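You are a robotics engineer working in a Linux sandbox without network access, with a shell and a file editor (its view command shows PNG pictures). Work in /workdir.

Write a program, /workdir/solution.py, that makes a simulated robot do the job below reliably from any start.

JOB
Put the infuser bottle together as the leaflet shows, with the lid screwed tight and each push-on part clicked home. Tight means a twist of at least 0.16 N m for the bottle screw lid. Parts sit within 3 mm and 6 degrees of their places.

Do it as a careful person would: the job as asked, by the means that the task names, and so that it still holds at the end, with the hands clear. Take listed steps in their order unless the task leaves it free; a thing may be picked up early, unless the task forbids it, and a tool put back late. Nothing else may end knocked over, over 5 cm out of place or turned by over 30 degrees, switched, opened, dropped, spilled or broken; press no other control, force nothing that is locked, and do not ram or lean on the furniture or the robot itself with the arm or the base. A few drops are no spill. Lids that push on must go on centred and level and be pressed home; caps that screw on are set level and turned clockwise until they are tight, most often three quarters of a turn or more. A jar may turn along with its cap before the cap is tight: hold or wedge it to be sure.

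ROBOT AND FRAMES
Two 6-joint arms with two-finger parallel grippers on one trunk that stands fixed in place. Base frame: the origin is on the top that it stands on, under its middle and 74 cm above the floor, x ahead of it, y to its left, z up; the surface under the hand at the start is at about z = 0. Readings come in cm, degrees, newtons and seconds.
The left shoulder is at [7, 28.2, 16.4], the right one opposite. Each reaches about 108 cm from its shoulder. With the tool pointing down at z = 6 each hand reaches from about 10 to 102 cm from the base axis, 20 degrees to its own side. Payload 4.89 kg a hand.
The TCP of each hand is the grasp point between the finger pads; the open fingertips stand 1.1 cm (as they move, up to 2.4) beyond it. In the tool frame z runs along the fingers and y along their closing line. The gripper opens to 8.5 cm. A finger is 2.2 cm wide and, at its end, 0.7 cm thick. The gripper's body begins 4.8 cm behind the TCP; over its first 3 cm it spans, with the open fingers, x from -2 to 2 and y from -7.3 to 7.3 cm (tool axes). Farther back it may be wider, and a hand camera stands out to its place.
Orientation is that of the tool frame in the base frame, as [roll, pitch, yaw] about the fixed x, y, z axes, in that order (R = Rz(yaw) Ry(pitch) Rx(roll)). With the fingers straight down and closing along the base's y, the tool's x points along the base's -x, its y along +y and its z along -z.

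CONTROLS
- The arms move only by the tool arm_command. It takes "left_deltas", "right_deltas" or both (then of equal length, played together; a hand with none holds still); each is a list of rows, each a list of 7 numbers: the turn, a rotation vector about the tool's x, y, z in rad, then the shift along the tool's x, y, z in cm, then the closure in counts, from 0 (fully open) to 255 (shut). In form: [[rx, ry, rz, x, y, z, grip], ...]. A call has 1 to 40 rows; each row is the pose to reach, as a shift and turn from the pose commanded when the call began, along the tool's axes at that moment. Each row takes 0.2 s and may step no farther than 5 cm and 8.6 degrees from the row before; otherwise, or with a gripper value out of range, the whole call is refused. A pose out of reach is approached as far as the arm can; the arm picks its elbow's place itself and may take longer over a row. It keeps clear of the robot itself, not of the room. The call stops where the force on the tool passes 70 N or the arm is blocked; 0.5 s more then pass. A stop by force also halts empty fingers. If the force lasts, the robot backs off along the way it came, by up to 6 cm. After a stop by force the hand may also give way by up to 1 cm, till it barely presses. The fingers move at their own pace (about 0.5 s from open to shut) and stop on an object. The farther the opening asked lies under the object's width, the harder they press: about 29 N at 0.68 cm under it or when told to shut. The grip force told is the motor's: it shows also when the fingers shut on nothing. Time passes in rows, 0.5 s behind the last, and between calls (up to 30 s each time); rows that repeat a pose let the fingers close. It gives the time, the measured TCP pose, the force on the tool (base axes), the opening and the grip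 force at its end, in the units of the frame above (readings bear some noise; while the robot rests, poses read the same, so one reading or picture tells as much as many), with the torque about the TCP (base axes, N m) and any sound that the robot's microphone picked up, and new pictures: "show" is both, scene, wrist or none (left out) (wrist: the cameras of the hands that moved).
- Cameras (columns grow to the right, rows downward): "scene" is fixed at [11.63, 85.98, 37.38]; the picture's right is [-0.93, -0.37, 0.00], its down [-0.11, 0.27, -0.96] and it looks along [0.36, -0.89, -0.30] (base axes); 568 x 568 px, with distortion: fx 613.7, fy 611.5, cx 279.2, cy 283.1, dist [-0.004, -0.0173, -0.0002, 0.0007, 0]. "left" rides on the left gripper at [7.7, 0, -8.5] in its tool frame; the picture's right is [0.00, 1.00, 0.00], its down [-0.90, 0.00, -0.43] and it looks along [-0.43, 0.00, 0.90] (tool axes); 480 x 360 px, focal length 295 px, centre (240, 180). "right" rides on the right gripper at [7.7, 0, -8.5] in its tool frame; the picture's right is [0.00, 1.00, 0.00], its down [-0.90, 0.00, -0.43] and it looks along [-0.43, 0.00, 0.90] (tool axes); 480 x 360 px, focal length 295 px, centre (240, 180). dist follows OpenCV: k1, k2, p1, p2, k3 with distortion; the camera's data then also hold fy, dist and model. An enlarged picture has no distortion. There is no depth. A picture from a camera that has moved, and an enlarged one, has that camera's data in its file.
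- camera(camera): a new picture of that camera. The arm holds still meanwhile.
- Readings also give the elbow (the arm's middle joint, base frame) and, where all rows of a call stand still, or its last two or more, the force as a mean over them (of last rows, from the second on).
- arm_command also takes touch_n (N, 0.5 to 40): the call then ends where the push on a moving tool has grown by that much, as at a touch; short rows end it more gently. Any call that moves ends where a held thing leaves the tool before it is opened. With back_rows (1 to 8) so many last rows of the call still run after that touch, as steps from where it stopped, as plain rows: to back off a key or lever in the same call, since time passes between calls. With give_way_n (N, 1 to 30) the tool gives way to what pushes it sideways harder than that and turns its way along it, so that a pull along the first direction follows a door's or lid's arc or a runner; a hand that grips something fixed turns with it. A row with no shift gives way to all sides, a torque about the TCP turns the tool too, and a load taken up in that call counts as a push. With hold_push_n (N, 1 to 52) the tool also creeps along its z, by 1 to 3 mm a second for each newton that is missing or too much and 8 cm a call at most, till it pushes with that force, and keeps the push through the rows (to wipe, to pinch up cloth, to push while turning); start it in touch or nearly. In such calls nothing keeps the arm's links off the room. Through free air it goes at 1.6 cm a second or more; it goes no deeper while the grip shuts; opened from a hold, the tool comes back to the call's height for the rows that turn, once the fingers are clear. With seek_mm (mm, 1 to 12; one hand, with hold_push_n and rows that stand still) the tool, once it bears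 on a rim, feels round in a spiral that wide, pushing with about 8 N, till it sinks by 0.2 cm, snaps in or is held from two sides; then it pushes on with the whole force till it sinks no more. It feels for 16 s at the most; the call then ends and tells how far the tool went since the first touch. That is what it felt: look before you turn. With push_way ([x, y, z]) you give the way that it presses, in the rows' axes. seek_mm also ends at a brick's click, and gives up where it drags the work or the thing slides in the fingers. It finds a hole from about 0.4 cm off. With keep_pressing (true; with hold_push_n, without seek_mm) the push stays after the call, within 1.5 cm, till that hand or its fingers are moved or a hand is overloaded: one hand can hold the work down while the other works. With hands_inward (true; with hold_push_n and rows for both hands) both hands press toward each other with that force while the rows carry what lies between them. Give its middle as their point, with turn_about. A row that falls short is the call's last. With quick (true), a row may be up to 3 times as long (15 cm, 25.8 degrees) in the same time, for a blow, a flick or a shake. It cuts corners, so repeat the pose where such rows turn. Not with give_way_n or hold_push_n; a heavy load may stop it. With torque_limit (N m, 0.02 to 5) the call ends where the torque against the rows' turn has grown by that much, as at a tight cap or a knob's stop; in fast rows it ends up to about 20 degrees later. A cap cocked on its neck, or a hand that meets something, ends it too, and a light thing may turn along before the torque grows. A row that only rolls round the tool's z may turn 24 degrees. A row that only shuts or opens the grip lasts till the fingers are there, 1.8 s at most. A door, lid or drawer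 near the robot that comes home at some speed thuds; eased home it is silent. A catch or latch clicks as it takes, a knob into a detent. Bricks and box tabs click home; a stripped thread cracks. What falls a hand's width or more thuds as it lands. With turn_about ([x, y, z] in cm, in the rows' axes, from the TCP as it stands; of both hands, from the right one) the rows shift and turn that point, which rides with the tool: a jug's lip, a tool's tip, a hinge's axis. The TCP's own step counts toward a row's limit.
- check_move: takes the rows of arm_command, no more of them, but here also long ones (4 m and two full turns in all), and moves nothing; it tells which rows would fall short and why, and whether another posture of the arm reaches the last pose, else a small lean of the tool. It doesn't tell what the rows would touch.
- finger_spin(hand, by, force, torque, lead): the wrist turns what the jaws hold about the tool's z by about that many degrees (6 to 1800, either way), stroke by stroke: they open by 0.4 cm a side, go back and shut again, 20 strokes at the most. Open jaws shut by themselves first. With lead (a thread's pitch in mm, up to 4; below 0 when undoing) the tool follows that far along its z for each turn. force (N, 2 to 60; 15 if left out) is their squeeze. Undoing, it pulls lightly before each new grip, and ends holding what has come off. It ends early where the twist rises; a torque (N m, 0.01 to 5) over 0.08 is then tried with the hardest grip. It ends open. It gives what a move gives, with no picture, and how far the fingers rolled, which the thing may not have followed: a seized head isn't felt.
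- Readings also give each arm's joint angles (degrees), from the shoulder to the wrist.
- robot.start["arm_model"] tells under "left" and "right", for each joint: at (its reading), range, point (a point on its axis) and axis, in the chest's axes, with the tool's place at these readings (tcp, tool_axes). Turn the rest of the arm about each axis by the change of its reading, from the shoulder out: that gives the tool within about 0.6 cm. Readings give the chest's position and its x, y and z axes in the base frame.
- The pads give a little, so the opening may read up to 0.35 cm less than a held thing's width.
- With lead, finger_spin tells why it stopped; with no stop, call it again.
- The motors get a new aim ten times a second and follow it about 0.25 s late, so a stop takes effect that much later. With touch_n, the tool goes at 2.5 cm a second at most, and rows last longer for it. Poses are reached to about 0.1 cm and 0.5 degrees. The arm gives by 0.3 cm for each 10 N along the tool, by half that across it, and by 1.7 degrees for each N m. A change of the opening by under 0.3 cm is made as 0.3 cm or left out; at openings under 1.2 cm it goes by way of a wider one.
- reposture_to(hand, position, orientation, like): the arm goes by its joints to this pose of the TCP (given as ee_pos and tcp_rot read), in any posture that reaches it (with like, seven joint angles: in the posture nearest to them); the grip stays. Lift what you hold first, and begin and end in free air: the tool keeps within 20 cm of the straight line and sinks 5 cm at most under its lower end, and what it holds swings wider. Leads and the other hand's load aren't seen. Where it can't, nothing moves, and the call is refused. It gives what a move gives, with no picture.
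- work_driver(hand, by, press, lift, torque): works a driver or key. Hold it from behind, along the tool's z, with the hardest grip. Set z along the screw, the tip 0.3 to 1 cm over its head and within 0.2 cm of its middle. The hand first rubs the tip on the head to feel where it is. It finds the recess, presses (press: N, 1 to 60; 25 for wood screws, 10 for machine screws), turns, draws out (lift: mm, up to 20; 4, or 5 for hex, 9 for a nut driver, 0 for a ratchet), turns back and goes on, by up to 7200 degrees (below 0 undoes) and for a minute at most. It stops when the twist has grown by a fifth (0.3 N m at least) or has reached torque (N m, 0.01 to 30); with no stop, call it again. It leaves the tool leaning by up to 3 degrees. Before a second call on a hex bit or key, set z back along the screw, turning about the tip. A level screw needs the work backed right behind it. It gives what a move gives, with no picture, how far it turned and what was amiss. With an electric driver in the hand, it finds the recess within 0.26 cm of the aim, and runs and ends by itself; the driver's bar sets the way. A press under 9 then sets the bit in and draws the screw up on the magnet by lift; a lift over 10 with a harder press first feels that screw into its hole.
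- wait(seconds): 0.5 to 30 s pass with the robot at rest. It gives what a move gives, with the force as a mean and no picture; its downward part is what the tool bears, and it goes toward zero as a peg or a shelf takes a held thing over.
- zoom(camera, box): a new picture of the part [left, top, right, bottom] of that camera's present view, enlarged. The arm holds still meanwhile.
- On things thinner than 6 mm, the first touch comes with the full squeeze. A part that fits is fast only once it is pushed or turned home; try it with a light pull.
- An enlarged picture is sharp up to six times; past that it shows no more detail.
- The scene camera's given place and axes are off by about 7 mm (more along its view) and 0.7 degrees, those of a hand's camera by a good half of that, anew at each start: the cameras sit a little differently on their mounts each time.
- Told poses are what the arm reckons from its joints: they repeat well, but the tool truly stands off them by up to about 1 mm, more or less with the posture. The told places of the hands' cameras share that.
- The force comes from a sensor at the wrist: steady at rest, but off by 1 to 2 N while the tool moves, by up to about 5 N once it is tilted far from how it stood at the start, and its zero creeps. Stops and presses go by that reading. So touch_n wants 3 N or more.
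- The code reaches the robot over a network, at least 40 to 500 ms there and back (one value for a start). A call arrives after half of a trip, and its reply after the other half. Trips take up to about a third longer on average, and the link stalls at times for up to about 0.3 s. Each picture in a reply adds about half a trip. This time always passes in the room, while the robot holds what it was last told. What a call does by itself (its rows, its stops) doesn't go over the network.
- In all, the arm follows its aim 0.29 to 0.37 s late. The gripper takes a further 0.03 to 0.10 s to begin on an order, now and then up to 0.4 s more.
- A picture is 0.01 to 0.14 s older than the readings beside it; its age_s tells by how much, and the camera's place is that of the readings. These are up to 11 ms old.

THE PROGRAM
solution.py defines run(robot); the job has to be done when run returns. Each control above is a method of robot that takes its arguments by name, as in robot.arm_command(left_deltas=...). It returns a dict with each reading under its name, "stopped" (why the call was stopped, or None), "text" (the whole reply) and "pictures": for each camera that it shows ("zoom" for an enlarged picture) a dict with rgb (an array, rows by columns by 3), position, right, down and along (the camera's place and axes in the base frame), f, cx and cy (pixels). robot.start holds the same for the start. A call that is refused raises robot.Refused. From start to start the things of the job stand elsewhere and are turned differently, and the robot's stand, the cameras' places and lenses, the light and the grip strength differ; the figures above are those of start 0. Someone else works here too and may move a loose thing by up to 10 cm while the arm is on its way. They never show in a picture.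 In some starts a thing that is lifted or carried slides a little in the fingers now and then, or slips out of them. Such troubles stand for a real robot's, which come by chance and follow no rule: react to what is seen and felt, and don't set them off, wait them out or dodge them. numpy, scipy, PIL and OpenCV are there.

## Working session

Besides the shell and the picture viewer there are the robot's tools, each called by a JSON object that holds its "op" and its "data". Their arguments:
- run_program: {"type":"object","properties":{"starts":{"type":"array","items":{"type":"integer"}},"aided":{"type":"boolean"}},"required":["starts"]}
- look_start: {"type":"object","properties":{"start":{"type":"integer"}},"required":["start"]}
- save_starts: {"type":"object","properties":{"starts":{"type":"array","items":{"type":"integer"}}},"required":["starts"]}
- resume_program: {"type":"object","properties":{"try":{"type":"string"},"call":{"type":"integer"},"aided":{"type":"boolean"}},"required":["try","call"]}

Start 0 reads:
clock: 0.0
left_ee_pos: [59.48, 32.57, 30.18]
left_tcp_rot: [-180.0, 0.0, -180.0]
left_wrist_force: [0.0, 0.0, 0.0]
left_moment: [0.0, 0.0, 0.0]
left_width: 8.51
left_grip_force: 0.1
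left_joint angles: [-4.3, 5.0, 0.0, 91.4, 96.4, 90.0, -4.3]
left_elbow: [9.68, 41.58, 58.69]
right_ee_pos: [52.58, -19.56, 32.75]
right_tcp_rot: [180.0, 0.0, -180.0]
right_wrist_force: [0.0, 0.0, 0.0]
right_moment: [0.0, 0.0, 0.0]
right_width: 8.51
right_grip_force: 0.0
right_joint angles: [10.7, 1.0, 0.0, 91.8, 92.9, 90.0, 10.7]
right_elbow: [6.6, -41.2, 58.91]
chest position: [0.01, 0.0, 16.41]
chest axes: [[1.0, 0.0004, 0.0], [-0.0004, 1.0, 0.0], [0.0, 0.0, 1.0]]
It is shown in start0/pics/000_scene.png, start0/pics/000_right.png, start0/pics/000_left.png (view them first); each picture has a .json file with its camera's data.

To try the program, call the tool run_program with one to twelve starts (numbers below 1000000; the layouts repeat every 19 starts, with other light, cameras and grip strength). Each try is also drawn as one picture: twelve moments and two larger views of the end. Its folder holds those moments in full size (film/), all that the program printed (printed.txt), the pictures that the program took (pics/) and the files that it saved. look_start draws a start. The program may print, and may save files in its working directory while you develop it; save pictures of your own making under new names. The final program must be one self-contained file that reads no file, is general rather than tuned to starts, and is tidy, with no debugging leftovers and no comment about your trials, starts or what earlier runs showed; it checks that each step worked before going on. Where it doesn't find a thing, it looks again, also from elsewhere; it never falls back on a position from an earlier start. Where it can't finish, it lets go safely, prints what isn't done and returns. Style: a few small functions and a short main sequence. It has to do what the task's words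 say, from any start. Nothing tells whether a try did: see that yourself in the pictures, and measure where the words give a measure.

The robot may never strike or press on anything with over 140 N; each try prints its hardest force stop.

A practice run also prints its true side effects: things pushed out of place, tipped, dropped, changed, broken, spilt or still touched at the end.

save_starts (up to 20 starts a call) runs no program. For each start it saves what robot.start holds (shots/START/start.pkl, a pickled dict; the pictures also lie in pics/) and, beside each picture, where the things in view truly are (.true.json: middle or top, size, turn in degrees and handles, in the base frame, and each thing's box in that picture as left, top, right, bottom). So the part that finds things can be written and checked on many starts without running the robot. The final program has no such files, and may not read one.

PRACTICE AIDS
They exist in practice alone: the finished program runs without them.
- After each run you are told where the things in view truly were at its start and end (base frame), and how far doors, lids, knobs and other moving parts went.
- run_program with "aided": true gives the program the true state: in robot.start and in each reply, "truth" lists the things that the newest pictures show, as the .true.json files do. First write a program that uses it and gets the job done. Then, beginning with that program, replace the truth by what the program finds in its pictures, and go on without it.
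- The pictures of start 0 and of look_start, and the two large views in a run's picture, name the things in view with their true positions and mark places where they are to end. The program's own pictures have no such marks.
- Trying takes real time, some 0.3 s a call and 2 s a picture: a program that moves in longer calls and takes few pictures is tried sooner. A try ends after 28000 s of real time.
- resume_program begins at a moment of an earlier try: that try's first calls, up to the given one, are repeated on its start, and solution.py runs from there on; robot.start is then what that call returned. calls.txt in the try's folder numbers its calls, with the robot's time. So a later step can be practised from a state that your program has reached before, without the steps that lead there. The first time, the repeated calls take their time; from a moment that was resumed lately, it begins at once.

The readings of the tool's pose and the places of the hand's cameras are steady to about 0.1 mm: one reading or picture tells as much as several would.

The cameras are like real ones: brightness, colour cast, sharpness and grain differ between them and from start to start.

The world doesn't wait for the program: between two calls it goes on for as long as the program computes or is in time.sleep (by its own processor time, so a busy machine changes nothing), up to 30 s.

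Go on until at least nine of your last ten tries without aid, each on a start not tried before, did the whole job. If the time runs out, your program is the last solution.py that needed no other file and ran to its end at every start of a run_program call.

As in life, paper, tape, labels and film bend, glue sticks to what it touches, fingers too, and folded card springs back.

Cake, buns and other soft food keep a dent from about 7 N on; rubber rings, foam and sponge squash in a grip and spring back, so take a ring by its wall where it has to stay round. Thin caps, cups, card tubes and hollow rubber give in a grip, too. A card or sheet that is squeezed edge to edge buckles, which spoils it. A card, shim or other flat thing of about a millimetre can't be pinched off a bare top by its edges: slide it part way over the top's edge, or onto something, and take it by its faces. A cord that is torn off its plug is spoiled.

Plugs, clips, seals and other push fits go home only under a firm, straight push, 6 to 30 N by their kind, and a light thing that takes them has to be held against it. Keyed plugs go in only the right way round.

```bash
cd /workdir; ls -laR . | head -50; cat start0/pics/*.json; nproc; python3 -c "import cv2, scipy, numpy; print(cv2.__version__, scipy.__version__, numpy.__version__)"
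```

```text
.:
total 16
drwxr-xr-x  4 agent agent 4096 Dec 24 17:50 .
drwxr-xr-x 22 root  root  4096 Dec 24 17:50 ..
drwxr-xr-x  2 agent agent 4096 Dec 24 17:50 pics
drwxr-xr-x  3 agent agent 4096 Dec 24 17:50 start0

./pics:
total 8
drwxr-xr-x 2 agent agent 4096 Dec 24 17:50 .
drwxr-xr-x 4 agent agent 4096 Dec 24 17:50 ..

./start0:
total 12
drwxr-xr-x 3 agent agent 4096 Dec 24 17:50 .
drwxr-xr-x 4 agent agent 4096 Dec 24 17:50 ..
drwxr-xr-x 2 agent agent 4096 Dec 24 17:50 pics

./start0/pics:
total 864
drwxr-xr-x 2 agent agent   4096 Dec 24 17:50 .
drwxr-xr-x 3 agent agent   4096 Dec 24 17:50 ..
-rw-r--r-- 1 agent agent    193 Jan  1  1970 000_left.json
-rw-r--r-- 1 agent agent 230619 Jan  1  1970 000_left.png
-rw-r--r-- 1 agent agent    190 Jan  1  1970 000_right.json
-rw-r--r-- 1 agent agent 196845 Jan  1  1970 000_right.png
-rw-r--r-- 1 agent agent    274 Jan  1  1970 000_scene.json
-rw-r--r-- 1 agent agent 427486 Jan  1  1970 000_scene.png
{"position": [51.96, 32.48, 38.64], "right": [0.0002, 1.0, -0.0009], "down": [0.9035, 0.0002, 0.4286], "along": [0.4286, -0.0008, -0.9035], "f": 295.4, "cx": 240.0, "cy": 180.0, "age_s": 0.021}{"position": [44.87, -19.54, 41.17], "right": [0.0013, 1.0, -0.0], "down": [0.9033, -0.0012, 0.429], "along": [0.429, -0.0005, -0.9033], "f": 295.4, "cx": 240.0, "cy": 180.0, "age_s": 0.041}{"position": [11.63, 85.98, 37.38], "right": [-0.9276, -0.3736, 0.0], "down": [-0.1107, 0.2748, -0.9551], "along": [0.3568, -0.886, -0.2963], "f": 613.7, "cx": 279.2, "cy": 283.1, "fy": 611.5, "dist": [-0.004, -0.0173, -0.0002, 0.0007, 0], "model": "radial", "age_s": 0.034}2
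4.12.0 1.16.1 2.3.5
```

View /workdir/start0/pics/000_scene.png

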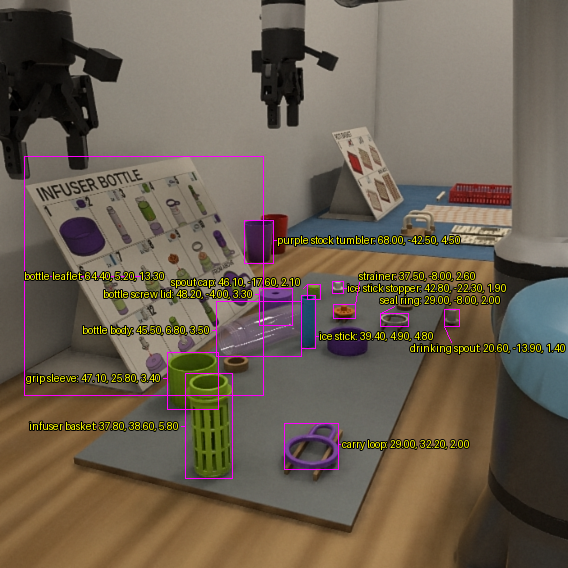

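View /workdir/start0/pics/000_right.png

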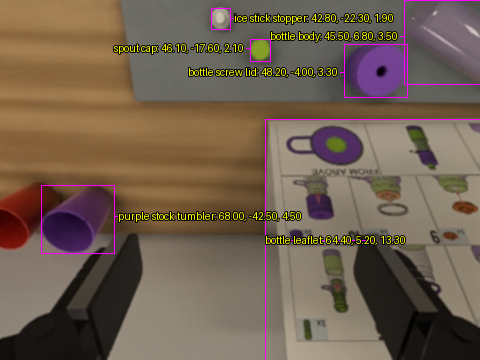

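View /workdir/start0/pics/000_left.png

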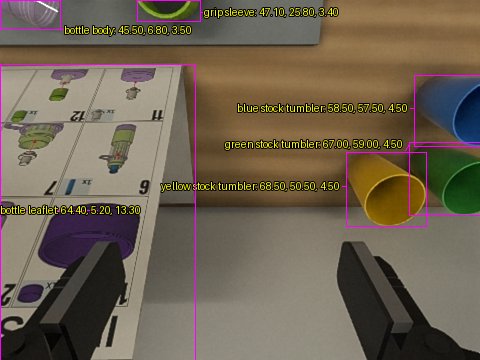

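{"op": "save_starts", "data": {"starts": [0,1,2,3,4,5,6,7,8,9,10,11,12,13,14,15,16,17,18]}}

```text
shots/0: start.pkl, pics/000_scene.true.json, pics/000_right.true.json, pics/000_left.true.json
shots/1: start.pkl, pics/000_scene.true.json, pics/000_right.true.json, pics/000_left.true.json
shots/2: start.pkl, pics/000_scene.true.json, pics/000_right.true.json, pics/000_left.true.json
shots/3: start.pkl, pics/000_scene.true.json, pics/000_right.true.json, pics/000_left.true.json
shots/4: start.pkl, pics/000_scene.true.json, pics/000_right.true.json, pics/000_left.true.json
shots/5: start.pkl, pics/000_scene.true.json, pics/000_right.true.json, pics/000_left.true.json
shots/6: start.pkl, pics/000_scene.true.json, pics/000_right.true.json, pics/000_left.true.json
shots/7: start.pkl, pics/000_scene.true.json, pics/000_right.true.json, pics/000_left.true.json
shots/8: start.pkl, pics/000_scene.true.json, pics/000_right.true.json, pics/000_left.true.json
shots/9: start.pkl, pics/000_scene.true.json, pics/000_right.true.json, pics/000_left.true.json
shots/10: start.pkl, pics/000_scene.true.json, pics/000_right.true.json, pics/000_left.true.json
shots/11: start.pkl, pics/000_scene.true.json, pics/000_right.true.json, pics/000_left.true.json
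shots/12: start.pkl, pics/000_scene.true.json, pics/000_right.true.json, pics/000_left.true.json
shots/13: start.pkl, pics/000_scene.true.json, pics/000_right.true.json, pics/000_left.true.json
shots/14: start.pkl, pics/000_scene.true.json, pics/000_right.true.json, pics/000_left.true.json
shots/15: start.pkl, pics/000_scene.true.json, pics/000_right.true.json, pics/000_left.true.json
shots/16: start.pkl, pics/000_scene.true.json, pics/000_right.true.json, pics/000_left.true.json
shots/17: start.pkl, pics/000_scene.true.json, pics/000_right.true.json, pics/000_left.true.json
shots/18: start.pkl, pics/000_scene.true.json, pics/000_right.true.json, pics/000_left.true.json
```

{"op": "look_start", "data": {"start": 1}}

```text
clock: 0.0
left_ee_pos: [51.84, 21.58, 29.42]
left_tcp_rot: [-180.0, 0.0, -180.0]
left_wrist_force: [0.0, 0.0, 0.0]
left_moment: [0.0, 0.0, 0.0]
left_width: 8.5
left_grip_force: 0.0
left_joint angles: [8.5, -0.7, 0.0, 98.4, 97.7, 90.0, 8.6]
left_elbow: [5.41, 41.41, 58.89]
right_ee_pos: [52.27, -20.23, 27.01]
right_tcp_rot: [179.9, -0.1, -179.9]
right_wrist_force: [0.0, 0.0, 0.0]
right_moment: [0.0, 0.0, 0.0]
right_width: 8.5
right_grip_force: 0.0
right_joint angles: [10.0, 1.3, 0.0, 100.0, 101.2, 89.9, 9.9]
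right_elbow: [6.82, -41.09, 58.9]
chest position: [-0.0, -0.0, 16.39]
chest axes: [[1.0, 0.0, 0.0], [0.0, 1.0, 0.0], [0.0, 0.0, 1.0]]
pictures: runs/002_start1/pics/000_scene.png, runs/002_start1/pics/000_right.png, runs/002_start1/pics/000_left.png
```

```bash
cd /workdir; cat shots/0/pics/000_scene.true.json; echo; cat shots/1/pics/000_scene.true.json; python3 -c "
import pickle
s=pickle.load(open('shots/0/start.pkl','rb'))
for k,v in s.items():
    if k=='pictures':
        for c,p in v.items(): print(c,{a:(b if a!='rgb' else b.shape) for a,b in p.items()})
    else: print(k,repr(v))
"
```

```text
{"time_s": 0.0, "things": [{"name": "grip sleeve", "centre": [47.1, 25.8, 3.4], "size": [6.0, 6.0, 5.0], "yaw": -168.0, "tilt": 0, "foot_top_z": [0.9, 5.9], "box": [167, 352, 218, 409]}, {"name": "carry loop", "centre": [29.0, 32.2, 2.0], "size": [8.6, 5.6, 0.8], "yaw": -90.0, "tilt": 0, "foot_top_z": [1.6, 2.4], "box": [284, 423, 338, 469]}, {"name": "infuser basket", "centre": [37.8, 38.6, 5.8], "size": [4.4, 4.4, 9.7], "yaw": -131.0, "tilt": 0, "foot_top_z": [0.9, 10.6], "box": [185, 373, 232, 478]}, {"name": "ice stick", "centre": [39.4, 4.9, 4.8], "size": [2.2, 2.2, 7.7], "yaw": 3.0, "tilt": 0, "foot_top_z": [0.9, 8.6], "box": [301, 295, 315, 348]}, {"name": "seal ring", "centre": [29.0, -8.0, 2.0], "size": [4.4, 4.4, 0.5], "yaw": -90.0, "tilt": 0, "foot_top_z": [1.7, 2.2], "box": [380, 313, 408, 326]}, {"name": "bottle body", "centre": [45.5, 6.8, 3.5], "size": [5.2, 5.2, 15.0], "yaw": 65.0, "tilt": 90, "foot_top_z": [0.9, 6.1], "box": [216, 301, 301, 356]}, {"name": "ice stick stopper", "centre": [42.8, -22.3, 1.9], "size": [2.2, 2.2, 2.0], "yaw": -136.0, "tilt": 0, "foot_top_z": [0.9, 2.9], "box": [332, 281, 343, 293]}, {"name": "strainer", "centre": [37.5, -8.0, 2.6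], "size": [3.7, 3.7, 1.7], "yaw": -90.0, "tilt": 0, "foot_top_z": [1.7, 3.4], "box": [333, 304, 355, 318]}, {"name": "bottle screw lid", "centre": [48.2, -4.0, 3.3], "size": [5.6, 5.6, 4.7], "yaw": -3.0, "tilt": 0, "foot_top_z": [0.9, 5.6], "box": [259, 288, 292, 325]}, {"name": "drinking spout", "centre": [20.6, -13.9, 1.4], "size": [2.3, 2.3, 2.7], "yaw": 101.0, "tilt": 0, "foot_top_z": [0.0, 2.7], "box": [444, 309, 459, 326]}, {"name": "spout cap", "centre": [46.1, -17.6, 2.1], "size": [2.3, 2.3, 2.3], "yaw": 38.0, "tilt": 0, "foot_top_z": [0.9, 3.2], "box": [307, 284, 320, 299]}, {"name": "yellow stock tumbler", "centre": [68.5, 50.5, 4.5], "size": [6.8, 6.8, 9.0], "yaw": 90.0, "tilt": 0, "foot_top_z": [0.0, 9.0]}, {"name": "bottle leaflet", "centre": [64.4, 5.2, 13.3], "size": [42.0, 19.3, 26.5], "yaw": -89.0, "tilt": 0, "foot_top_z": [0.0, 26.5], "box": [24, 156, 263, 395]}, {"name": "blue stock tumbler", "centre": [58.5, 57.5, 4.5], "size": [6.8, 6.8, 9.0], "yaw": 90.0, "tilt": 0, "foot_top_z": [0.0, 9.0]}, {"name": "green stock tumbler", "centre": [67.0, 59.0, 4.5], "size": [6.8, 6.8, 9.0], "yaw": 90.0, "tilt": 0, "foot_top_z": [0.0, 9.0]}, {"name": "purple stock tumbler", "centre": [68.0, -42.5, 4.5], "size": [6.8, 6.8, 9.0], "yaw": 90.0, "tilt": 0, "foot_top_z": [0.0, 9.0], "box": [244, 220, 273, 263]}]}
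{"time_s": 0.0, "things": [{"name": "grip sleeve", "centre": [27.6, 16.0, 3.4], "size": [6.0, 6.0, 5.0], "yaw": 158.0, "tilt": 0, "foot_top_z": [0.9, 5.9], "box": [236, 295, 277, 345]}, {"name": "carry loop", "centre": [19.0, 27.2, 2.0], "size": [8.6, 5.6, 0.8], "yaw": -90.0, "tilt": 0, "foot_top_z": [1.6, 2.4], "box": [258, 372, 300, 420]}, {"name": "infuser basket", "centre": [30.7, 43.8, 2.0], "size": [4.4, 4.4, 9.7], "yaw": -168.0, "tilt": 87, "foot_top_z": [-0.8, 4.8], "box": [108, 425, 176, 506]}, {"name": "ice stick", "centre": [40.4, 10.7, 4.8], "size": [2.2, 2.2, 7.7], "yaw": -111.0, "tilt": 0, "foot_top_z": [0.9, 8.6], "box": [188, 250, 206, 295]}, {"name": "seal ring", "centre": [19.0, -13.0, 2.0], "size": [4.4, 4.4, 0.5], "yaw": -90.0, "tilt": 0, "foot_top_z": [1.7, 2.2], "box": [352, 230, 376, 245]}, {"name": "bottle body", "centre": [30.7, 0.9, 3.5], "size": [5.2, 5.2, 15.0], "yaw": -131.0, "tilt": 90, "foot_top_z": [0.9, 6.1], "box": [232, 231, 316, 290]}, {"name": "ice stick stopper", "centre": [37.7, -30.6, 1.9], "size": [2.2, 2.2, 2.0], "yaw": -66.0, "tilt": 0, "foot_top_z": [0.9, 2.9], "box": [298, 170, 306, 178]}, {"name": "strainer", "centre": [27.5, -13.0, 2.6], "size": [3.7, 3.7, 1.7], "yaw": -90.0, "tilt": 0, "foot_top_z": [1.7, 3.4], "box": [310, 220, 329, 233]}, {"name": "bottle screw lid", "centre": [36.6, -21.9, 3.3], "size": [5.6, 5.6, 4.7], "yaw": -142.0, "tilt": 0, "foot_top_z": [0.9, 5.6], "box": [277, 173, 306, 208]}, {"name": "spout cap", "centre": [41.0, -0.4, 2.1], "size": [2.3, 2.3, 2.3], "yaw": 136.0, "tilt": 0, "foot_top_z": [0.9, 3.2], "box": [217, 240, 231, 258]}, {"name": "bottle leaflet", "centre": [54.2, 0.4, 13.3], "size": [42.0, 19.3, 26.5], "yaw": -91.0, "tilt": 0, "foot_top_z": [0.0, 26.5], "box": [19, 61, 253, 330]}, {"name":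 "yellow stock tumbler", "centre": [58.5, 45.5, 4.5], "size": [6.8, 6.8, 9.0], "yaw": 90.0, "tilt": 0, "foot_top_z": [0.0, 9.0]}, {"name": "purple stock tumbler", "centre": [58.0, -47.5, 4.5], "size": [6.8, 6.8, 9.0], "yaw": 90.0, "tilt": 0, "foot_top_z": [0.0, 9.0], "box": [230, 94, 259, 140]}, {"name": "blue stock tumbler", "centre": [48.5, 52.5, 4.5], "size": [6.8, 6.8, 9.0], "yaw": 90.0, "tilt": 0, "foot_top_z": [0.0, 9.0], "box": [-13, 421, 5, 499]}, {"name": "bottle work board", "centre": [27.5, -1.0, 1.1], "size": [76.0, 30.0, 2.1], "yaw": -90.0, "tilt": 0, "foot_top_z": [0.0, 2.1], "box": [97, 158, 388, 472]}, {"name": "green stock tumbler", "centre": [57.0, 54.0, 4.5], "size": [6.8, 6.8, 9.0], "yaw": 90.0, "tilt": 0, "foot_top_z": [0.0, 9.0]}]}stopped None
text 'clock: 0.0\nleft_ee_pos: [59.48, 32.57, 30.18]\nleft_tcp_rot: [-180.0, 0.0, -180.0]\nleft_wrist_force: [0.0, 0.0, 0.0]\nleft_moment: [0.0, 0.0, 0.0]\nleft_width: 8.51\nleft_grip_force: 0.1\nleft_joint angles: [-4.3, 5.0, 0.0, 91.4, 96.4, 90.0, -4.3]\nleft_elbow: [9.68, 41.58, 58.69]\nright_ee_pos: [52.58, -19.56, 32.75]\nright_tcp_rot: [180.0, 0.0, -180.0]\nright_wrist_force: [0.0, 0.0, 0.0]\nright_moment: [0.0, 0.0, 0.0]\nright_width: 8.51\nright_grip_force: 0.0\nright_joint angles: [10.7, 1.0, 0.0, 91.8, 92.9, 90.0, 10.7]\nright_elbow: [6.6, -41.2, 58.91]\nchest position: [0.01, 0.0, 16.41]\nchest axes: [[1.0, 0.0004, 0.0], [-0.0004, 1.0, 0.0], [0.0, 0.0, 1.0]]'
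clock 0.0
left_ee_pos [59.48, 32.57, 30.18]
left_tcp_rot [-180.0, 0.0, -180.0]
left_wrist_force [0.0, 0.0, 0.0]
left_moment [0.0, 0.0, 0.0]
left_width 8.51
left_grip_force 0.1
left_joint angles [-4.3, 5.0, 0.0, 91.4, 96.4, 90.0, -4.3]
left_elbow [9.68, 41.58, 58.69]
right_ee_pos [52.58, -19.56, 32.75]
right_tcp_rot [180.0, 0.0, -180.0]
right_wrist_force [0.0, 0.0, 0.0]
right_moment [0.0, 0.0, 0.0]
right_width 8.51
right_grip_force 0.0
right_joint angles [10.7, 1.0, 0.0, 91.8, 92.9, 90.0, 10.7]
right_elbow [6.6, -41.2, 58.91]
chest position [0.01, 0.0, 16.41]
chest axes [[1.0, 0.0004, 0.0], [-0.0004, 1.0, 0.0], [0.0, 0.0, 1.0]]
scene {'position': array([11.63, 85.98, 37.38]), 'right': array([-0.9276, -0.3736,  0.    ]), 'down': array([-0.1107,  0.2748, -0.9551]), 'along': array([ 0.3568, -0.886 , -0.2963]), 'f': 613.7, 'cx': 279.2, 'cy': 283.1, 'fy': 611.5, 'dist': array([-0.004 , -0.0173, -0.0002,  0.0007,  0.    ]), 'model': 'radial', 'age_s': 0.034, 'rgb': (568, 568, 3)}
right {'position': array([ 44.87, -19.54,  41.17]), 'right': array([ 0.0013,  1.    , -0.    ]), 'down': array([ 0.9033, -0.0012,  0.429 ]), 'along': array([ 4.290e-01, -5.000e-04, -9.033e-01]), 'f': 295.4, 'cx': 240.0, 'cy': 180.0, 'age_s': 0.041, 'rgb': (360, 480, 3)}
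left {'position': array([51.96, 32.48, 38.64]), 'right': array([ 2.e-04,  1.e+00, -9.e-04]), 'down': array([9.035e-01, 2.000e-04, 4.286e-01]), 'along': array([ 4.286e-01, -8.000e-04, -9.035e-01]), 'f': 295.4, 'cx': 240.0, 'cy': 180.0, 'age_s': 0.021, 'rgb': (360, 480, 3)}
arm_model {'left': {'at': [-4.28, 4.99, 0.0, 91.4, 96.39, 89.98, -4.26], 'range': [[-170.0, 170.0], [-95.0, 112.0], [0.0, 0.0], [2.0, 164.0], [-66.0, 273.0], [-170.0, 170.0], [-175.0, 175.0]], 'point': [[6.0, 42.0, 0.0], [7.03, 28.24, 0.0], [7.03, 28.24, 0.0], [9.74, 41.58, 42.34], [48.59, 44.49, 37.98], [49.54, 31.82, 37.98], [59.51, 32.57, 27.98]], 'axis': [[0.0, 0.0, -1.0], [-0.0747, 0.9972, 0.0], [0.0, 0.0, 0.0], [-0.0747, 0.9972, 0.0], [0.0747, -0.9972, 0.0], [0.9972, 0.0747, 0.0], [0.0, 0.0003, 1.0]], 'slides': [False, False, False, False, False, False, False], 'tcp': [59.51, 32.56, 13.77], 'tool_axes': [[-1.0, -0.0004, 0.0], [-0.0004, 1.0, -0.0003], [0.0, -0.0003, -1.0]]}, 'right': {'at': [10.67, 1.03, 0.0, 91.81, 92.87, 89.98, 10.72], 'range': [[-170.0, 170.0], [-95.0, 112.0], [0.0, 0.0], [2.0, 164.0], [-66.0, 273.0], [-170.0, 170.0], [-175.0, 175.0]], 'point': [[6.0, -42.0, 0.0], [3.44, -28.44, 0.0], [3.44, -28.44, 0.0], [6.62, -41.17, 42.5], [45.09, -33.92, 40.56], [42.74, -21.44, 40.56], [52.57, -19.59, 30.56]], 'axis': [[0.0, 0.0, 1.0], [-0.1851, 0.9827, 0.0], [0.0, 0.0, 0.0], [-0.1851, 0.9827, 0.0], [0.1851, -0.9827, 0.0], [-0.9827, -0.1852, -0.0005], [0.0004, 0.0005, -1.0]], 'slides': [False, False, False, False, False, False, False], 'tcp': [52.58, -19.58, 16.36], 'tool_axes': [[-1.0, 0.0008, -0.0004], [0.0008, 1.0, 0.0005], [0.0004, 0.0005, -1.0]]}}
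```

View /workdir/runs/002_start1/pics/000_scene.png

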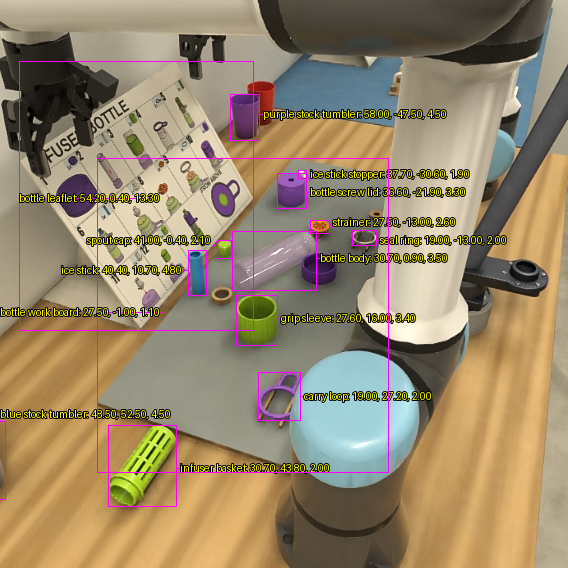

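```bash
cd /workdir; mkdir -p tmp; python3 -c "
import pickle,numpy as np,cv2,json
ims=[]
for i in range(19):
    s=pickle.load(open(f'shots/{i}/start.pkl','rb'))
    im=s['pictures']['scene']['rgb'][:,:,::-1].copy()
    print(i,im.shape,s['pictures']['scene']['position'],s['pictures']['scene']['along'],s['pictures']['scene']['f'],s['left_ee_pos'],s['right_ee_pos'], s['pictures']['left']['f'], s['chest position'])
    im=cv2.resize(im,(568,568))
    cv2.putText(im,str(i),(10,30),0,1,(0,0,255),2)
    ims.append(im)
ims.append(ims[0]*0)
for k in range(0,20,6):
    g=ims[k:k+6]
    while len(g)<6:g.append(ims[0]*0)
    cv2.imwrite(f'tmp/m{k}.png',np.vstack([np.hstack(g[:3]),np.hstack(g[3:])]))
"
python3 -c "
import json,glob
d={}
for i in range(19):
    for f in glob.glob(f'shots/{i}/pics/*.true.json'):
        for t in json.load(open(f))['things']:
            d.setdefault(t['name'],{})[i]=t
for n in d:
    if 'tumbler' in n: continue
    print(n, list(d[n].values())[0]['size'])
    for i,t in d[n].items(): print('  ',i,t['centre'],t['yaw'],t['tilt'],t['foot_top_z'])
"
```

```text
0 (568, 568, 3) [11.63 85.98 37.38] [ 0.3568 -0.886  -0.2963] 613.7 [59.48, 32.57, 30.18] [52.58, -19.56, 32.75] 295.4 [0.01, 0.0, 16.41]
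1 (568, 568, 3) [-1.97 79.32 66.7 ] [ 0.2862 -0.7292 -0.6215] 627.5 [51.84, 21.58, 29.42] [52.27, -20.23, 27.01] 295.4 [-0.0, -0.0, 16.39]
2 (568, 568, 3) [  2.44 -69.28  48.31] [ 0.3495  0.8466 -0.4013] 480.7 [47.98, 29.06, 25.3] [56.91, -20.06, 30.48] 295.4 [-0.01, -0.02, 16.41]
3 (568, 568, 3) [ -3.83   2.91 107.58] [ 0.3787 -0.1021 -0.9199] 560.9 [47.49, 0.94, 26.9] [49.97, -53.01, 27.6] 295.4 [-0.0, 0.01, 16.4]
4 (568, 568, 3) [10.22 83.55 31.74] [ 0.2955 -0.9251 -0.2383] 709.1 [52.55, 19.78, 31.85] [52.97, -18.51, 33.13] 295.4 [0.01, -0.01, 16.39]
5 (568, 568, 3) [  6.42 -82.32  44.35] [ 0.427   0.818  -0.3854] 667.6 [54.18, 14.52, 31.86] [58.96, -30.68, 35.33] 295.4 [0.01, -0.01, 16.4]
6 (568, 568, 3) [ 2.93 81.44 37.03] [ 0.4069 -0.861  -0.3052] 698.2 [53.92, 15.43, 28.71] [54.89, -35.85, 25.2] 295.4 [-0.01, 0.01, 16.41]
7 (568, 568, 3) [-1.38 79.33 51.06] [ 0.3379 -0.8434 -0.4177] 759.2 [47.45, -0.94, 29.29] [47.56, -46.88, 29.61] 295.4 [-0.01, 0.01, 16.42]
8 (568, 568, 3) [-1.43 72.86 53.78] [ 0.3255 -0.834  -0.4456] 667.0 [56.06, 1.98, 25.87] [53.41, -46.99, 35.31] 295.4 [-0.01, -0.03, 16.41]
9 (568, 568, 3) [-9.87  1.79 83.44] [ 0.4026  0.1179 -0.9078] 295.7 [47.66, 29.56, 35.26] [54.71, -12.56, 26.71] 295.4 [-0.0, -0.0, 16.39]
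10 (568, 568, 3) [  3.8   -1.98 106.67] [ 0.3464 -0.0139 -0.938 ] 567.4 [55.34, 9.0, 30.98] [63.64, -40.21, 33.31] 295.4 [0.0, 0.01, 16.41]
11 (568, 568, 3) [-1.98 79.33 45.39] [ 0.471  -0.7919 -0.3888] 726.0 [52.47, 19.75, 29.74] [55.01, -25.84, 29.89] 295.4 [-0.0, 0.03, 16.38]
12 (568, 568, 3) [  3.7    9.12 103.14] [ 0.2721 -0.2422 -0.9313] 506.2 [47.47, -1.08, 28.46] [45.14, -50.47, 33.39] 295.4 [0.0, 0.01, 16.39]
13 (568, 568, 3) [ 0.78 77.21 47.47] [ 0.3791 -0.8384 -0.3915] 756.1 [55.56, 7.79, 35.49] [60.31, -48.79, 31.21] 295.4 [0.0, 0.01, 16.41]
14 (568, 568, 3) [  8.71 -88.98  56.29] [ 0.4356  0.7854 -0.4398] 630.5 [54.29, 14.16, 31.22] [58.56, -46.75, 33.89] 295.4 [-0.01, -0.0, 16.4]
15 (568, 568, 3) [16.85 70.83 40.79] [ 0.2951 -0.8915 -0.3438] 655.9 [64.24, 8.26, 27.48] [49.57, -52.75, 27.55] 295.4 [0.01, 0.0, 16.4]
16 (568, 568, 3) [12.85 73.08 41.89] [ 0.1989 -0.9191 -0.3401] 692.0 [47.35, 2.39, 27.74] [56.19, -43.12, 32.9] 295.4 [-0.01, -0.01, 16.41]
17 (568, 568, 3) [  5.42 -78.69  41.11] [ 0.4219  0.8407 -0.3393] 708.3 [55.27, 9.58, 30.24] [49.79, -33.0, 25.53] 295.4 [0.0, 0.0, 16.4]
18 (568, 568, 3) [  -7.08 -115.84   43.47] [ 0.293   0.9207 -0.2577] 759.2 [55.94, 3.36, 34.31] [46.49, -31.29, 33.87] 295.4 [0.02, 0.02, 16.41]
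grip sleeve [6.0, 6.0, 5.0]
   0 [47.1, 25.8, 3.4] -168.0 0 [0.9, 5.9]
   1 [27.6, 16.0, 3.4] 158.0 0 [0.9, 5.9]
   2 [28.4, 21.4, 3.4] -37.0 0 [0.9, 5.9]
   3 [20.6, -0.3, 3.4] 175.0 0 [0.9, 5.9]
   4 [32.9, 26.5, 3.4] -81.0 0 [0.9, 5.9]
   5 [29.6, 11.9, 3.4] 113.0 0 [0.9, 5.9]
   6 [43.0, 6.3, 3.4] -159.0 0 [0.9, 5.9]
   7 [25.3, -20.6, 3.4] 101.0 0 [0.9, 5.9]
   8 [41.9, -5.5, 3.4] 39.0 0 [0.9, 5.9]
   9 [29.2, 24.5, 3.4] 59.0 0 [0.9, 5.9]
   10 [32.0, 10.9, 3.4] -156.0 0 [0.9, 5.9]
   11 [48.7, -4.1, 3.4] -178.0 0 [0.9, 5.9]
   12 [35.7, -22.2, 3.4] -47.0 0 [0.9, 5.9]
   13 [27.8, 2.5, 3.4] 88.0 0 [0.9, 5.9]
   14 [47.8, 2.9, 3.4] -131.0 0 [0.9, 5.9]
   15 [49.9, -12.1, 3.4] 166.0 0 [0.9, 5.9]
   16 [32.0, 6.5, 3.4] -166.0 0 [0.9, 5.9]
   17 [42.7, -3.0, 3.4] 97.0 0 [0.9, 5.9]
   18 [31.2, 6.1, 3.4] 28.0 0 [0.9, 5.9]
carry loop [8.6, 5.6, 0.8]
   0 [29.0, 32.2, 2.0] -90.0 0 [1.6, 2.4]
   1 [19.0, 27.2, 2.0] -90.0 0 [1.6, 2.4]
   2 [19.0, 32.2, 2.0] -90.0 0 [1.6, 2.4]
   3 [19.0, 17.2, 2.0] -90.0 0 [1.6, 2.4]
   4 [24.0, 32.2, 2.0] -90.0 0 [1.6, 2.4]
   5 [24.0, 22.2, 2.0] -90.0 0 [1.6, 2.4]
   6 [24.0, 32.2, 2.0] -90.0 0 [1.6, 2.4]
   7 [19.0, 27.2, 2.0] -90.0 0 [1.6, 2.4]
   8 [24.0, 22.2, 2.0] -90.0 0 [1.6, 2.4]
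   9 [19.0, 32.2, 2.0] -90.0 0 [1.6, 2.4]
   10 [24.0, 22.2, 2.0] -90.0 0 [1.6, 2.4]
   11 [29.0, 32.2, 2.0] -90.0 0 [1.6, 2.4]
   12 [19.0, 17.2, 2.0] -90.0 0 [1.6, 2.4]
   13 [24.0, 22.2, 2.0] -90.0 0 [1.6, 2.4]
   14 [29.0, 27.2, 2.0] -90.0 0 [1.6, 2.4]
   15 [29.0, 17.2, 2.0] -90.0 0 [1.6, 2.4]
   16 [29.0, 17.2, 2.0] -90.0 0 [1.6, 2.4]
   17 [29.0, 17.2, 2.0] -90.0 0 [1.6, 2.4]
infuser basket [4.4, 4.4, 9.7]
   0 [37.8, 38.6, 5.8] -131.0 0 [0.9, 10.6]
   1 [30.7, 43.8, 2.0] -168.0 87 [-0.8, 4.8]
   2 [49.0, 32.7, 2.0] -85.0 87 [-0.8, 4.8]
   3 [34.6, 24.3, 5.8] -124.0 0 [0.9, 10.6]
   4 [44.4, 29.4, 5.8] 116.0 0 [0.9, 10.6]
   5 [43.2, 26.1, 5.8] -121.0 0 [0.9, 10.6]
   6 [42.0, 33.0, 5.8] 7.0 0 [0.9, 10.6]
   7 [30.0, 33.2, 5.8] -46.0 0 [0.9, 10.6]
   8 [34.9, 29.1, 5.8] 109.0 0 [0.9, 10.6]
   9 [24.3, 41.7, 5.8] -27.0 0 [0.9, 10.6]
   10 [31.8, 26.9, 5.8] -99.0 0 [0.9, 10.6]
   11 [45.5, 34.5, 5.8] 38.0 0 [0.9, 10.6]
   12 [29.6, 15.3, 5.8] -157.0 0 [0.9, 10.6]
   13 [40.0, 29.3, 5.8] -73.0 0 [0.9, 10.6]
   14 [39.3, 34.0, 5.8] 85.0 0 [0.9, 10.6]
   15 [40.9, 23.8, 5.8] 168.0 0 [0.9, 10.6]
   16 [32.5, 25.6, 5.8] 162.0 0 [0.9, 10.6]
   17 [51.8, 18.4, 5.8] -142.0 0 [0.9, 10.6]
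   18 [30.3, 38.2, 2.1] 0.0 87 [-1.2, 5.4]
ice stick [2.2, 2.2, 7.7]
   0 [39.4, 4.9, 4.8] 3.0 0 [0.9, 8.6]
   1 [40.4, 10.7, 4.8] -111.0 0 [0.9, 8.6]
   2 [40.3, 14.1, 4.8] 61.0 0 [0.9, 8.6]
   3 [35.5, -10.8, 4.8] -114.0 0 [0.9, 8.6]
   4 [39.6, -1.1, 4.8] -165.0 0 [0.9, 8.6]
   5 [35.0, -6.6, 4.8] -21.0 0 [0.9, 8.6]
   6 [43.9, 18.6, 4.8] -143.0 0 [0.9, 8.6]
   7 [25.2, 20.1, 4.8] 103.0 0 [0.9, 8.6]
   8 [36.0, 5.8, 4.8] -132.0 0 [0.9, 8.6]
   9 [36.4, -17.0, 4.8] 23.0 0 [0.9, 8.6]
   10 [44.7, -0.6, 4.8] 112.0 0 [0.9, 8.6]
   11 [52.1, -11.3, 4.8] 20.0 0 [0.9, 8.6]
   12 [32.7, -4.5, 4.8] 176.0 0 [0.9, 8.6]
   13 [37.2, -13.7, 4.8] -24.0 0 [0.9, 8.6]
   14 [47.7, 18.3, 4.8] -56.0 0 [0.9, 8.6]
   15 [31.4, 3.7, 4.8] 30.0 0 [0.9, 8.6]
   16 [47.0, -21.8, 4.8] 49.0 0 [0.9, 8.6]
   17 [50.9, -32.2, 4.8] 160.0 0 [0.9, 8.6]
   18 [39.1, -3.6, 4.8] 67.0 0 [0.9, 8.6]
seal ring [4.4, 4.4, 0.5]
   0 [29.0, -8.0, 2.0] -90.0 0 [1.7, 2.2]
   1 [19.0, -13.0, 2.0] -90.0 0 [1.7, 2.2]
   2 [19.0, -8.0, 2.0] -90.0 0 [1.7, 2.2]
   3 [19.0, -23.0, 2.0] -90.0 0 [1.7, 2.2]
   4 [24.0, -8.0, 2.0] -90.0 0 [1.7, 2.2]
   5 [24.0, -18.0, 2.0] -90.0 0 [1.7, 2.2]
   6 [24.0, -8.0, 2.0] -90.0 0 [1.7, 2.2]
   7 [19.0, -13.0, 2.0] -90.0 0 [1.7, 2.2]
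   8 [24.0, -18.0, 2.0] -90.0 0 [1.7, 2.2]
   9 [19.0, -8.0, 2.0] -90.0 0 [1.7, 2.2]
   10 [24.0, -18.0, 2.0] -90.0 0 [1.7, 2.2]
   11 [29.0, -8.0, 2.0] -90.0 0 [1.7, 2.2]
   12 [19.0, -23.0, 2.0] -90.0 0 [1.7, 2.2]
   13 [24.0, -18.0, 2.0] -90.0 0 [1.7, 2.2]
   14 [29.0, -13.0, 2.0] -90.0 0 [1.7, 2.2]
   15 [29.0, -23.0, 2.0] -90.0 0 [1.7, 2.2]
   16 [29.0, -23.0, 2.0] -90.0 0 [1.7, 2.2]
   17 [29.0, -23.0, 2.0] -90.0 0 [1.7, 2.2]
   18 [19.0, -18.0, 2.0] -90.0 0 [1.7, 2.2]
bottle body [5.2, 5.2, 15.0]
   0 [45.5, 6.8, 3.5] 65.0 90 [0.9, 6.1]
   1 [30.7, 0.9, 3.5] -131.0 90 [0.9, 6.1]
   2 [39.2, 22.6, 3.5] 163.0 90 [0.9, 6.1]
   3 [34.0, 5.3, 3.5] 0.0 90 [0.9, 6.1]
   4 [43.4, 11.2, 3.5] -18.0 90 [0.9, 6.1]
   5 [39.4, 14.6, 3.5] -124.0 90 [0.9, 6.1]
   6 [38.1, 22.0, 3.5] -166.0 90 [0.9, 6.1]
   7 [38.3, 4.9, 3.5] 92.0 90 [0.9, 6.1]
   8 [45.4, 14.3, 3.5] -90.0 90 [0.9, 6.1]
   9 [40.4, 0.1, 3.5] 150.0 90 [0.5, 6.5]
   10 [41.0, 15.0, 8.4] -90.0 0 [0.9, 15.9]
   11 [32.5, 12.8, 3.5] 141.0 90 [0.9, 6.1]
   12 [38.3, 10.2, 3.5] 69.0 90 [0.9, 6.1]
   13 [43.6, -12.7, 3.5] 124.0 90 [0.9, 6.1]
   14 [32.0, 17.9, 3.5] 166.0 90 [0.9, 6.1]
   15 [42.6, 11.2, 3.5] 174.0 90 [0.9, 6.1]
   16 [46.0, 10.0, 8.4] -90.0 0 [0.9, 15.9]
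   17 [44.9, -13.6, 3.5] -50.0 90 [0.9, 6.1]
   18 [40.3, 6.7, 3.5] 121.0 90 [0.9, 6.1]
ice stick stopper [2.2, 2.2, 2.0]
   0 [42.8, -22.3, 1.9] -136.0 0 [0.9, 2.9]
   1 [37.7, -30.6, 1.9] -66.0 0 [0.9, 2.9]
   2 [30.4, -19.8, 1.9] 143.0 0 [0.9, 2.9]
   3 [35.4, -37.0, 1.9] 18.0 0 [0.9, 2.9]
   4 [38.5, -27.9, 1.9] -142.0 0 [0.9, 2.9]
   5 [40.9, -29.1, 1.9] 81.0 0 [0.9, 2.9]
   6 [35.4, -36.3, 0.9] -155.0 115 [-0.7, 2.5]
   7 [31.2, -38.6, 1.9] 67.0 0 [0.9, 2.9]
   8 [41.7, -30.5, 1.9] -173.0 0 [0.9, 2.9]
   9 [34.6, -22.6, 1.9] 161.0 0 [0.9, 2.9]
   10 [38.6, -33.2, 1.9] -101.0 0 [0.9, 2.9]
   11 [49.4, -20.9, 1.9] -174.0 0 [0.9, 2.9]
   12 [22.4, -43.2, 1.9] -148.0 0 [0.9, 2.9]
   13 [43.2, -30.5, 1.9] 124.0 0 [0.9, 2.9]
   14 [40.0, -32.9, 1.9] 96.0 0 [0.9, 2.9]
   15 [33.7, -47.5, 1.9] -30.0 0 [0.9, 2.9]
   16 [40.6, -48.5, 1.9] -151.0 0 [0.9, 2.9]
   17 [36.7, -34.1, 1.9] -81.0 0 [0.9, 2.9]
   18 [37.0, -38.0, 1.9] -13.0 0 [0.9, 2.9]
strainer [3.7, 3.7, 1.7]
   0 [37.5, -8.0, 2.6] -90.0 0 [1.7, 3.4]
   1 [27.5, -13.0, 2.6] -90.0 0 [1.7, 3.4]
   2 [27.5, -8.0, 2.6] -90.0 0 [1.7, 3.4]
   3 [27.5, -23.0, 2.6] -90.0 0 [1.7, 3.4]
   4 [32.5, -8.0, 2.6] -90.0 0 [1.7, 3.4]
   5 [32.5, -18.0, 2.6] -90.0 0 [1.7, 3.4]
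   6 [32.5, -8.0, 2.6] -90.0 0 [1.7, 3.4]
   7 [27.5, -13.0, 2.6] -90.0 0 [1.7, 3.4]
   8 [32.5, -18.0, 2.6] -90.0 0 [1.7, 3.4]
   9 [27.5, -8.0, 2.6] -90.0 0 [1.7, 3.4]
   10 [32.5, -18.0, 2.6] -90.0 0 [1.7, 3.4]
   11 [37.5, -8.0, 2.6] -90.0 0 [1.7, 3.4]
   12 [27.5, -23.0, 2.6] -90.0 0 [1.7, 3.4]
   13 [32.5, -18.0, 2.6] -90.0 0 [1.7, 3.4]
   14 [37.5, -13.0, 2.6] -90.0 0 [1.7, 3.4]
   15 [37.5, -23.0, 2.6] -90.0 0 [1.7, 3.4]
   16 [37.5, -23.0, 2.6] -90.0 0 [1.7, 3.4]
   17 [37.5, -23.0, 2.6] -90.0 0 [1.7, 3.4]
   18 [27.5, -18.0, 2.6] -90.0 0 [1.7, 3.4]
bottle screw lid [5.6, 5.6, 4.7]
   0 [48.2, -4.0, 3.3] -3.0 0 [0.9, 5.6]
   1 [36.6, -21.9, 3.3] -142.0 0 [0.9, 5.6]
   2 [38.8, 7.5, 3.3] 59.0 0 [0.9, 5.6]
   3 [38.6, -20.3, 3.3] -180.0 0 [0.9, 5.6]
   4 [43.0, -13.0, 3.3] 165.0 0 [0.9, 5.6]
   5 [42.5, -10.5, 3.3] 65.0 0 [0.9, 5.6]
   6 [34.2, -15.2, 3.3] -108.0 0 [0.9, 5.6]
   7 [34.7, -11.2, 3.3] 167.0 0 [0.9, 5.6]
   8 [40.8, -21.8, 3.3] 20.0 0 [0.9, 5.6]
   9 [39.1, 11.5, 3.3] 93.0 0 [0.9, 5.6]
   10 [38.4, -1.1, 3.3] 70.0 0 [0.9, 5.6]
   11 [50.0, 6.2, 3.3] 62.0 0 [0.9, 5.6]
   12 [29.0, -31.9, 3.3] 152.0 0 [0.9, 5.6]
   13 [43.7, -22.9, 3.3] -32.0 0 [0.9, 5.6]
   14 [47.2, -19.1, 3.3] 26.0 0 [0.9, 5.6]
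   15 [44.5, -21.1, 3.3] 87.0 0 [0.9, 5.6]
   16 [44.4, -32.8, 3.3] -72.0 0 [0.9, 5.6]
   17 [44.4, 6.7, 3.3] -133.0 0 [0.9, 5.6]
   18 [35.0, -24.4, 3.3] 166.0 0 [0.9, 5.6]
drinking spout [2.3, 2.3, 2.7]
   0 [20.6, -13.9, 1.4] 101.0 0 [0.0, 2.7]
   3 [12.7, -23.1, 2.3] 66.0 0 [0.9, 3.6]
   4 [24.1, -25.4, 2.3] -156.0 0 [0.9, 3.6]
   5 [27.1, -35.9, 2.3] -110.0 0 [0.9, 3.6]
   7 [13.0, -8.4, 2.3] 173.0 0 [0.9, 3.6]
   9 [17.5, 3.1, 2.3] 109.0 0 [0.9, 3.6]
   10 [18.8, -21.6, 2.3] 60.0 0 [0.9, 3.6]
   11 [26.9, -13.3, 2.3] -46.0 0 [0.9, 3.6]
   14 [30.5, -31.3, 2.3] -8.0 0 [0.9, 3.6]
   15 [25.0, -8.1, 2.3] 140.0 0 [0.9, 3.6]
   16 [19.6, -22.5, 1.4] 73.0 0 [0.0, 2.7]
   17 [27.1, 0.7, 2.3] 44.0 0 [0.9, 3.6]
   18 [21.7, -38.2, 2.3] 161.0 0 [0.9, 3.6]
spout cap [2.3, 2.3, 2.3]
   0 [46.1, -17.6, 2.1] 38.0 0 [0.9, 3.2]
   1 [41.0, -0.4, 2.1] 136.0 0 [0.9, 3.2]
   2 [40.3, -5.4, 2.1] 171.0 0 [0.9, 3.2]
   3 [32.4, -30.3, 2.1] 125.0 0 [0.9, 3.2]
   4 [30.2, -13.4, 2.1] 147.0 0 [0.9, 3.2]
   5 [29.1, -12.5, 2.1] 172.0 0 [0.9, 3.2]
   6 [42.7, -14.8, 2.1] 166.0 0 [0.9, 3.2]
   7 [34.0, -23.1, 2.1] -131.0 0 [0.9, 3.2]
   8 [33.9, -25.8, 2.1] -18.0 0 [0.9, 3.2]
   9 [23.6, -13.2, 2.1] 101.0 0 [0.9, 3.2]
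   10 [31.5, -26.7, 2.1] 47.0 0 [0.9, 3.2]
   11 [35.5, -14.8, 2.1] 105.0 0 [0.9, 3.2]
   12 [33.4, -12.6, 2.1] -16.0 0 [0.9, 3.2]
   13 [37.4, -21.8, 2.1] -90.0 0 [0.9, 3.2]
   14 [34.3, -19.1, 2.1] -157.0 0 [0.9, 3.2]
   15 [39.9, -11.7, 2.1] -110.0 0 [0.9, 3.2]
   16 [47.5, -4.9, 2.1] -50.0 0 [0.9, 3.2]
   17 [31.2, -27.9, 2.1] -9.0 0 [0.9, 3.2]
   18 [35.6, -10.9, 2.1] -176.0 0 [0.9, 3.2]
bottle leaflet [42.0, 19.3, 26.5]
   0 [64.4, 5.2, 13.3] -89.0 0 [0.0, 26.5]
   1 [54.2, 0.4, 13.3] -91.0 0 [0.0, 26.5]
   2 [54.8, 4.0, 13.3] -90.0 0 [0.0, 26.5]
   3 [54.3, -7.2, 13.3] -91.0 0 [0.0, 26.5]
   4 [59.8, 4.0, 13.3] -90.0 0 [0.0, 26.5]
   5 [59.0, -3.5, 13.3] -91.0 0 [0.0, 26.5]
   6 [58.8, 0.1, 13.3] -90.0 0 [0.0, 26.5]
   7 [54.8, -1.0, 13.3] -90.0 0 [0.0, 26.5]
   8 [59.8, -6.0, 13.3] -90.0 0 [0.0, 26.5]
   9 [54.8, 4.0, 13.3] -90.0 0 [0.0, 26.5]
   10 [59.8, -6.0, 13.3] -90.0 0 [0.0, 26.5]
   11 [64.8, 4.0, 13.3] -90.0 0 [0.0, 26.5]
   12 [54.8, -12.7, 13.3] -90.0 0 [0.0, 26.5]
   13 [59.8, -6.0, 13.3] -90.0 0 [0.0, 26.5]
   14 [64.8, -1.0, 13.3] -90.0 0 [0.0, 26.5]
   15 [65.2, -9.9, 13.3] -89.0 0 [0.0, 26.5]
   16 [64.8, -12.7, 13.3] -90.0 0 [0.0, 26.5]
   17 [64.8, -9.7, 13.3] -91.0 0 [0.0, 26.5]
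   18 [54.9, -5.0, 13.3] -90.0 0 [0.0, 26.5]
bottle work board [76.0, 30.0, 2.1]
   1 [27.5, -1.0, 1.1] -90.0 0 [0.0, 2.1]
   3 [27.5, -11.0, 1.1] -90.0 0 [0.0, 2.1]
   4 [32.5, 4.0, 1.1] -90.0 0 [0.0, 2.1]
   5 [32.5, -6.0, 1.1] -90.0 0 [0.0, 2.1]
   6 [32.5, 4.0, 1.1] -90.0 0 [0.0, 2.1]
   7 [27.5, -1.0, 1.1] -90.0 0 [0.0, 2.1]
   8 [32.5, -6.0, 1.1] -90.0 0 [0.0, 2.1]
   9 [27.5, 4.0, 1.1] -90.0 0 [0.0, 2.1]
   10 [32.5, -6.0, 1.1] -90.0 0 [0.0, 2.1]
   11 [37.5, 4.0, 1.1] -90.0 0 [0.0, 2.1]
   12 [27.5, -11.0, 1.1] -90.0 0 [0.0, 2.1]
   13 [32.5, -6.0, 1.1] -90.0 0 [0.0, 2.1]
   14 [37.5, -1.0, 1.1] -90.0 0 [0.0, 2.1]
   15 [37.5, -11.0, 1.1] -90.0 0 [0.0, 2.1]
   16 [37.5, -11.0, 1.1] -90.0 0 [0.0, 2.1]
   17 [37.5, -11.0, 1.1] -90.0 0 [0.0, 2.1]
bottle boot [6.0, 6.0, 2.4]
   3 [23.5, -11.0, 2.1] -90.0 0 [0.9, 3.3]
   4 [28.5, 4.0, 2.1] -90.0 0 [0.9, 3.3]
   6 [28.5, 4.0, 2.1] -90.0 0 [0.9, 3.3]
   7 [23.5, -1.0, 2.1] -90.0 0 [0.9, 3.3]
   8 [28.5, -6.0, 2.1] -90.0 0 [0.9, 3.3]
   11 [33.5, 4.0, 2.1] -90.0 0 [0.9, 3.3]
   12 [23.5, -11.0, 2.1] -90.0 0 [0.9, 3.3]
   14 [33.5, -1.0, 2.1] -90.0 0 [0.9, 3.3]
   16 [33.5, -11.0, 2.1] -90.0 0 [0.9, 3.3]
   17 [33.5, -11.0, 2.1] -90.0 0 [0.9, 3.3]
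```

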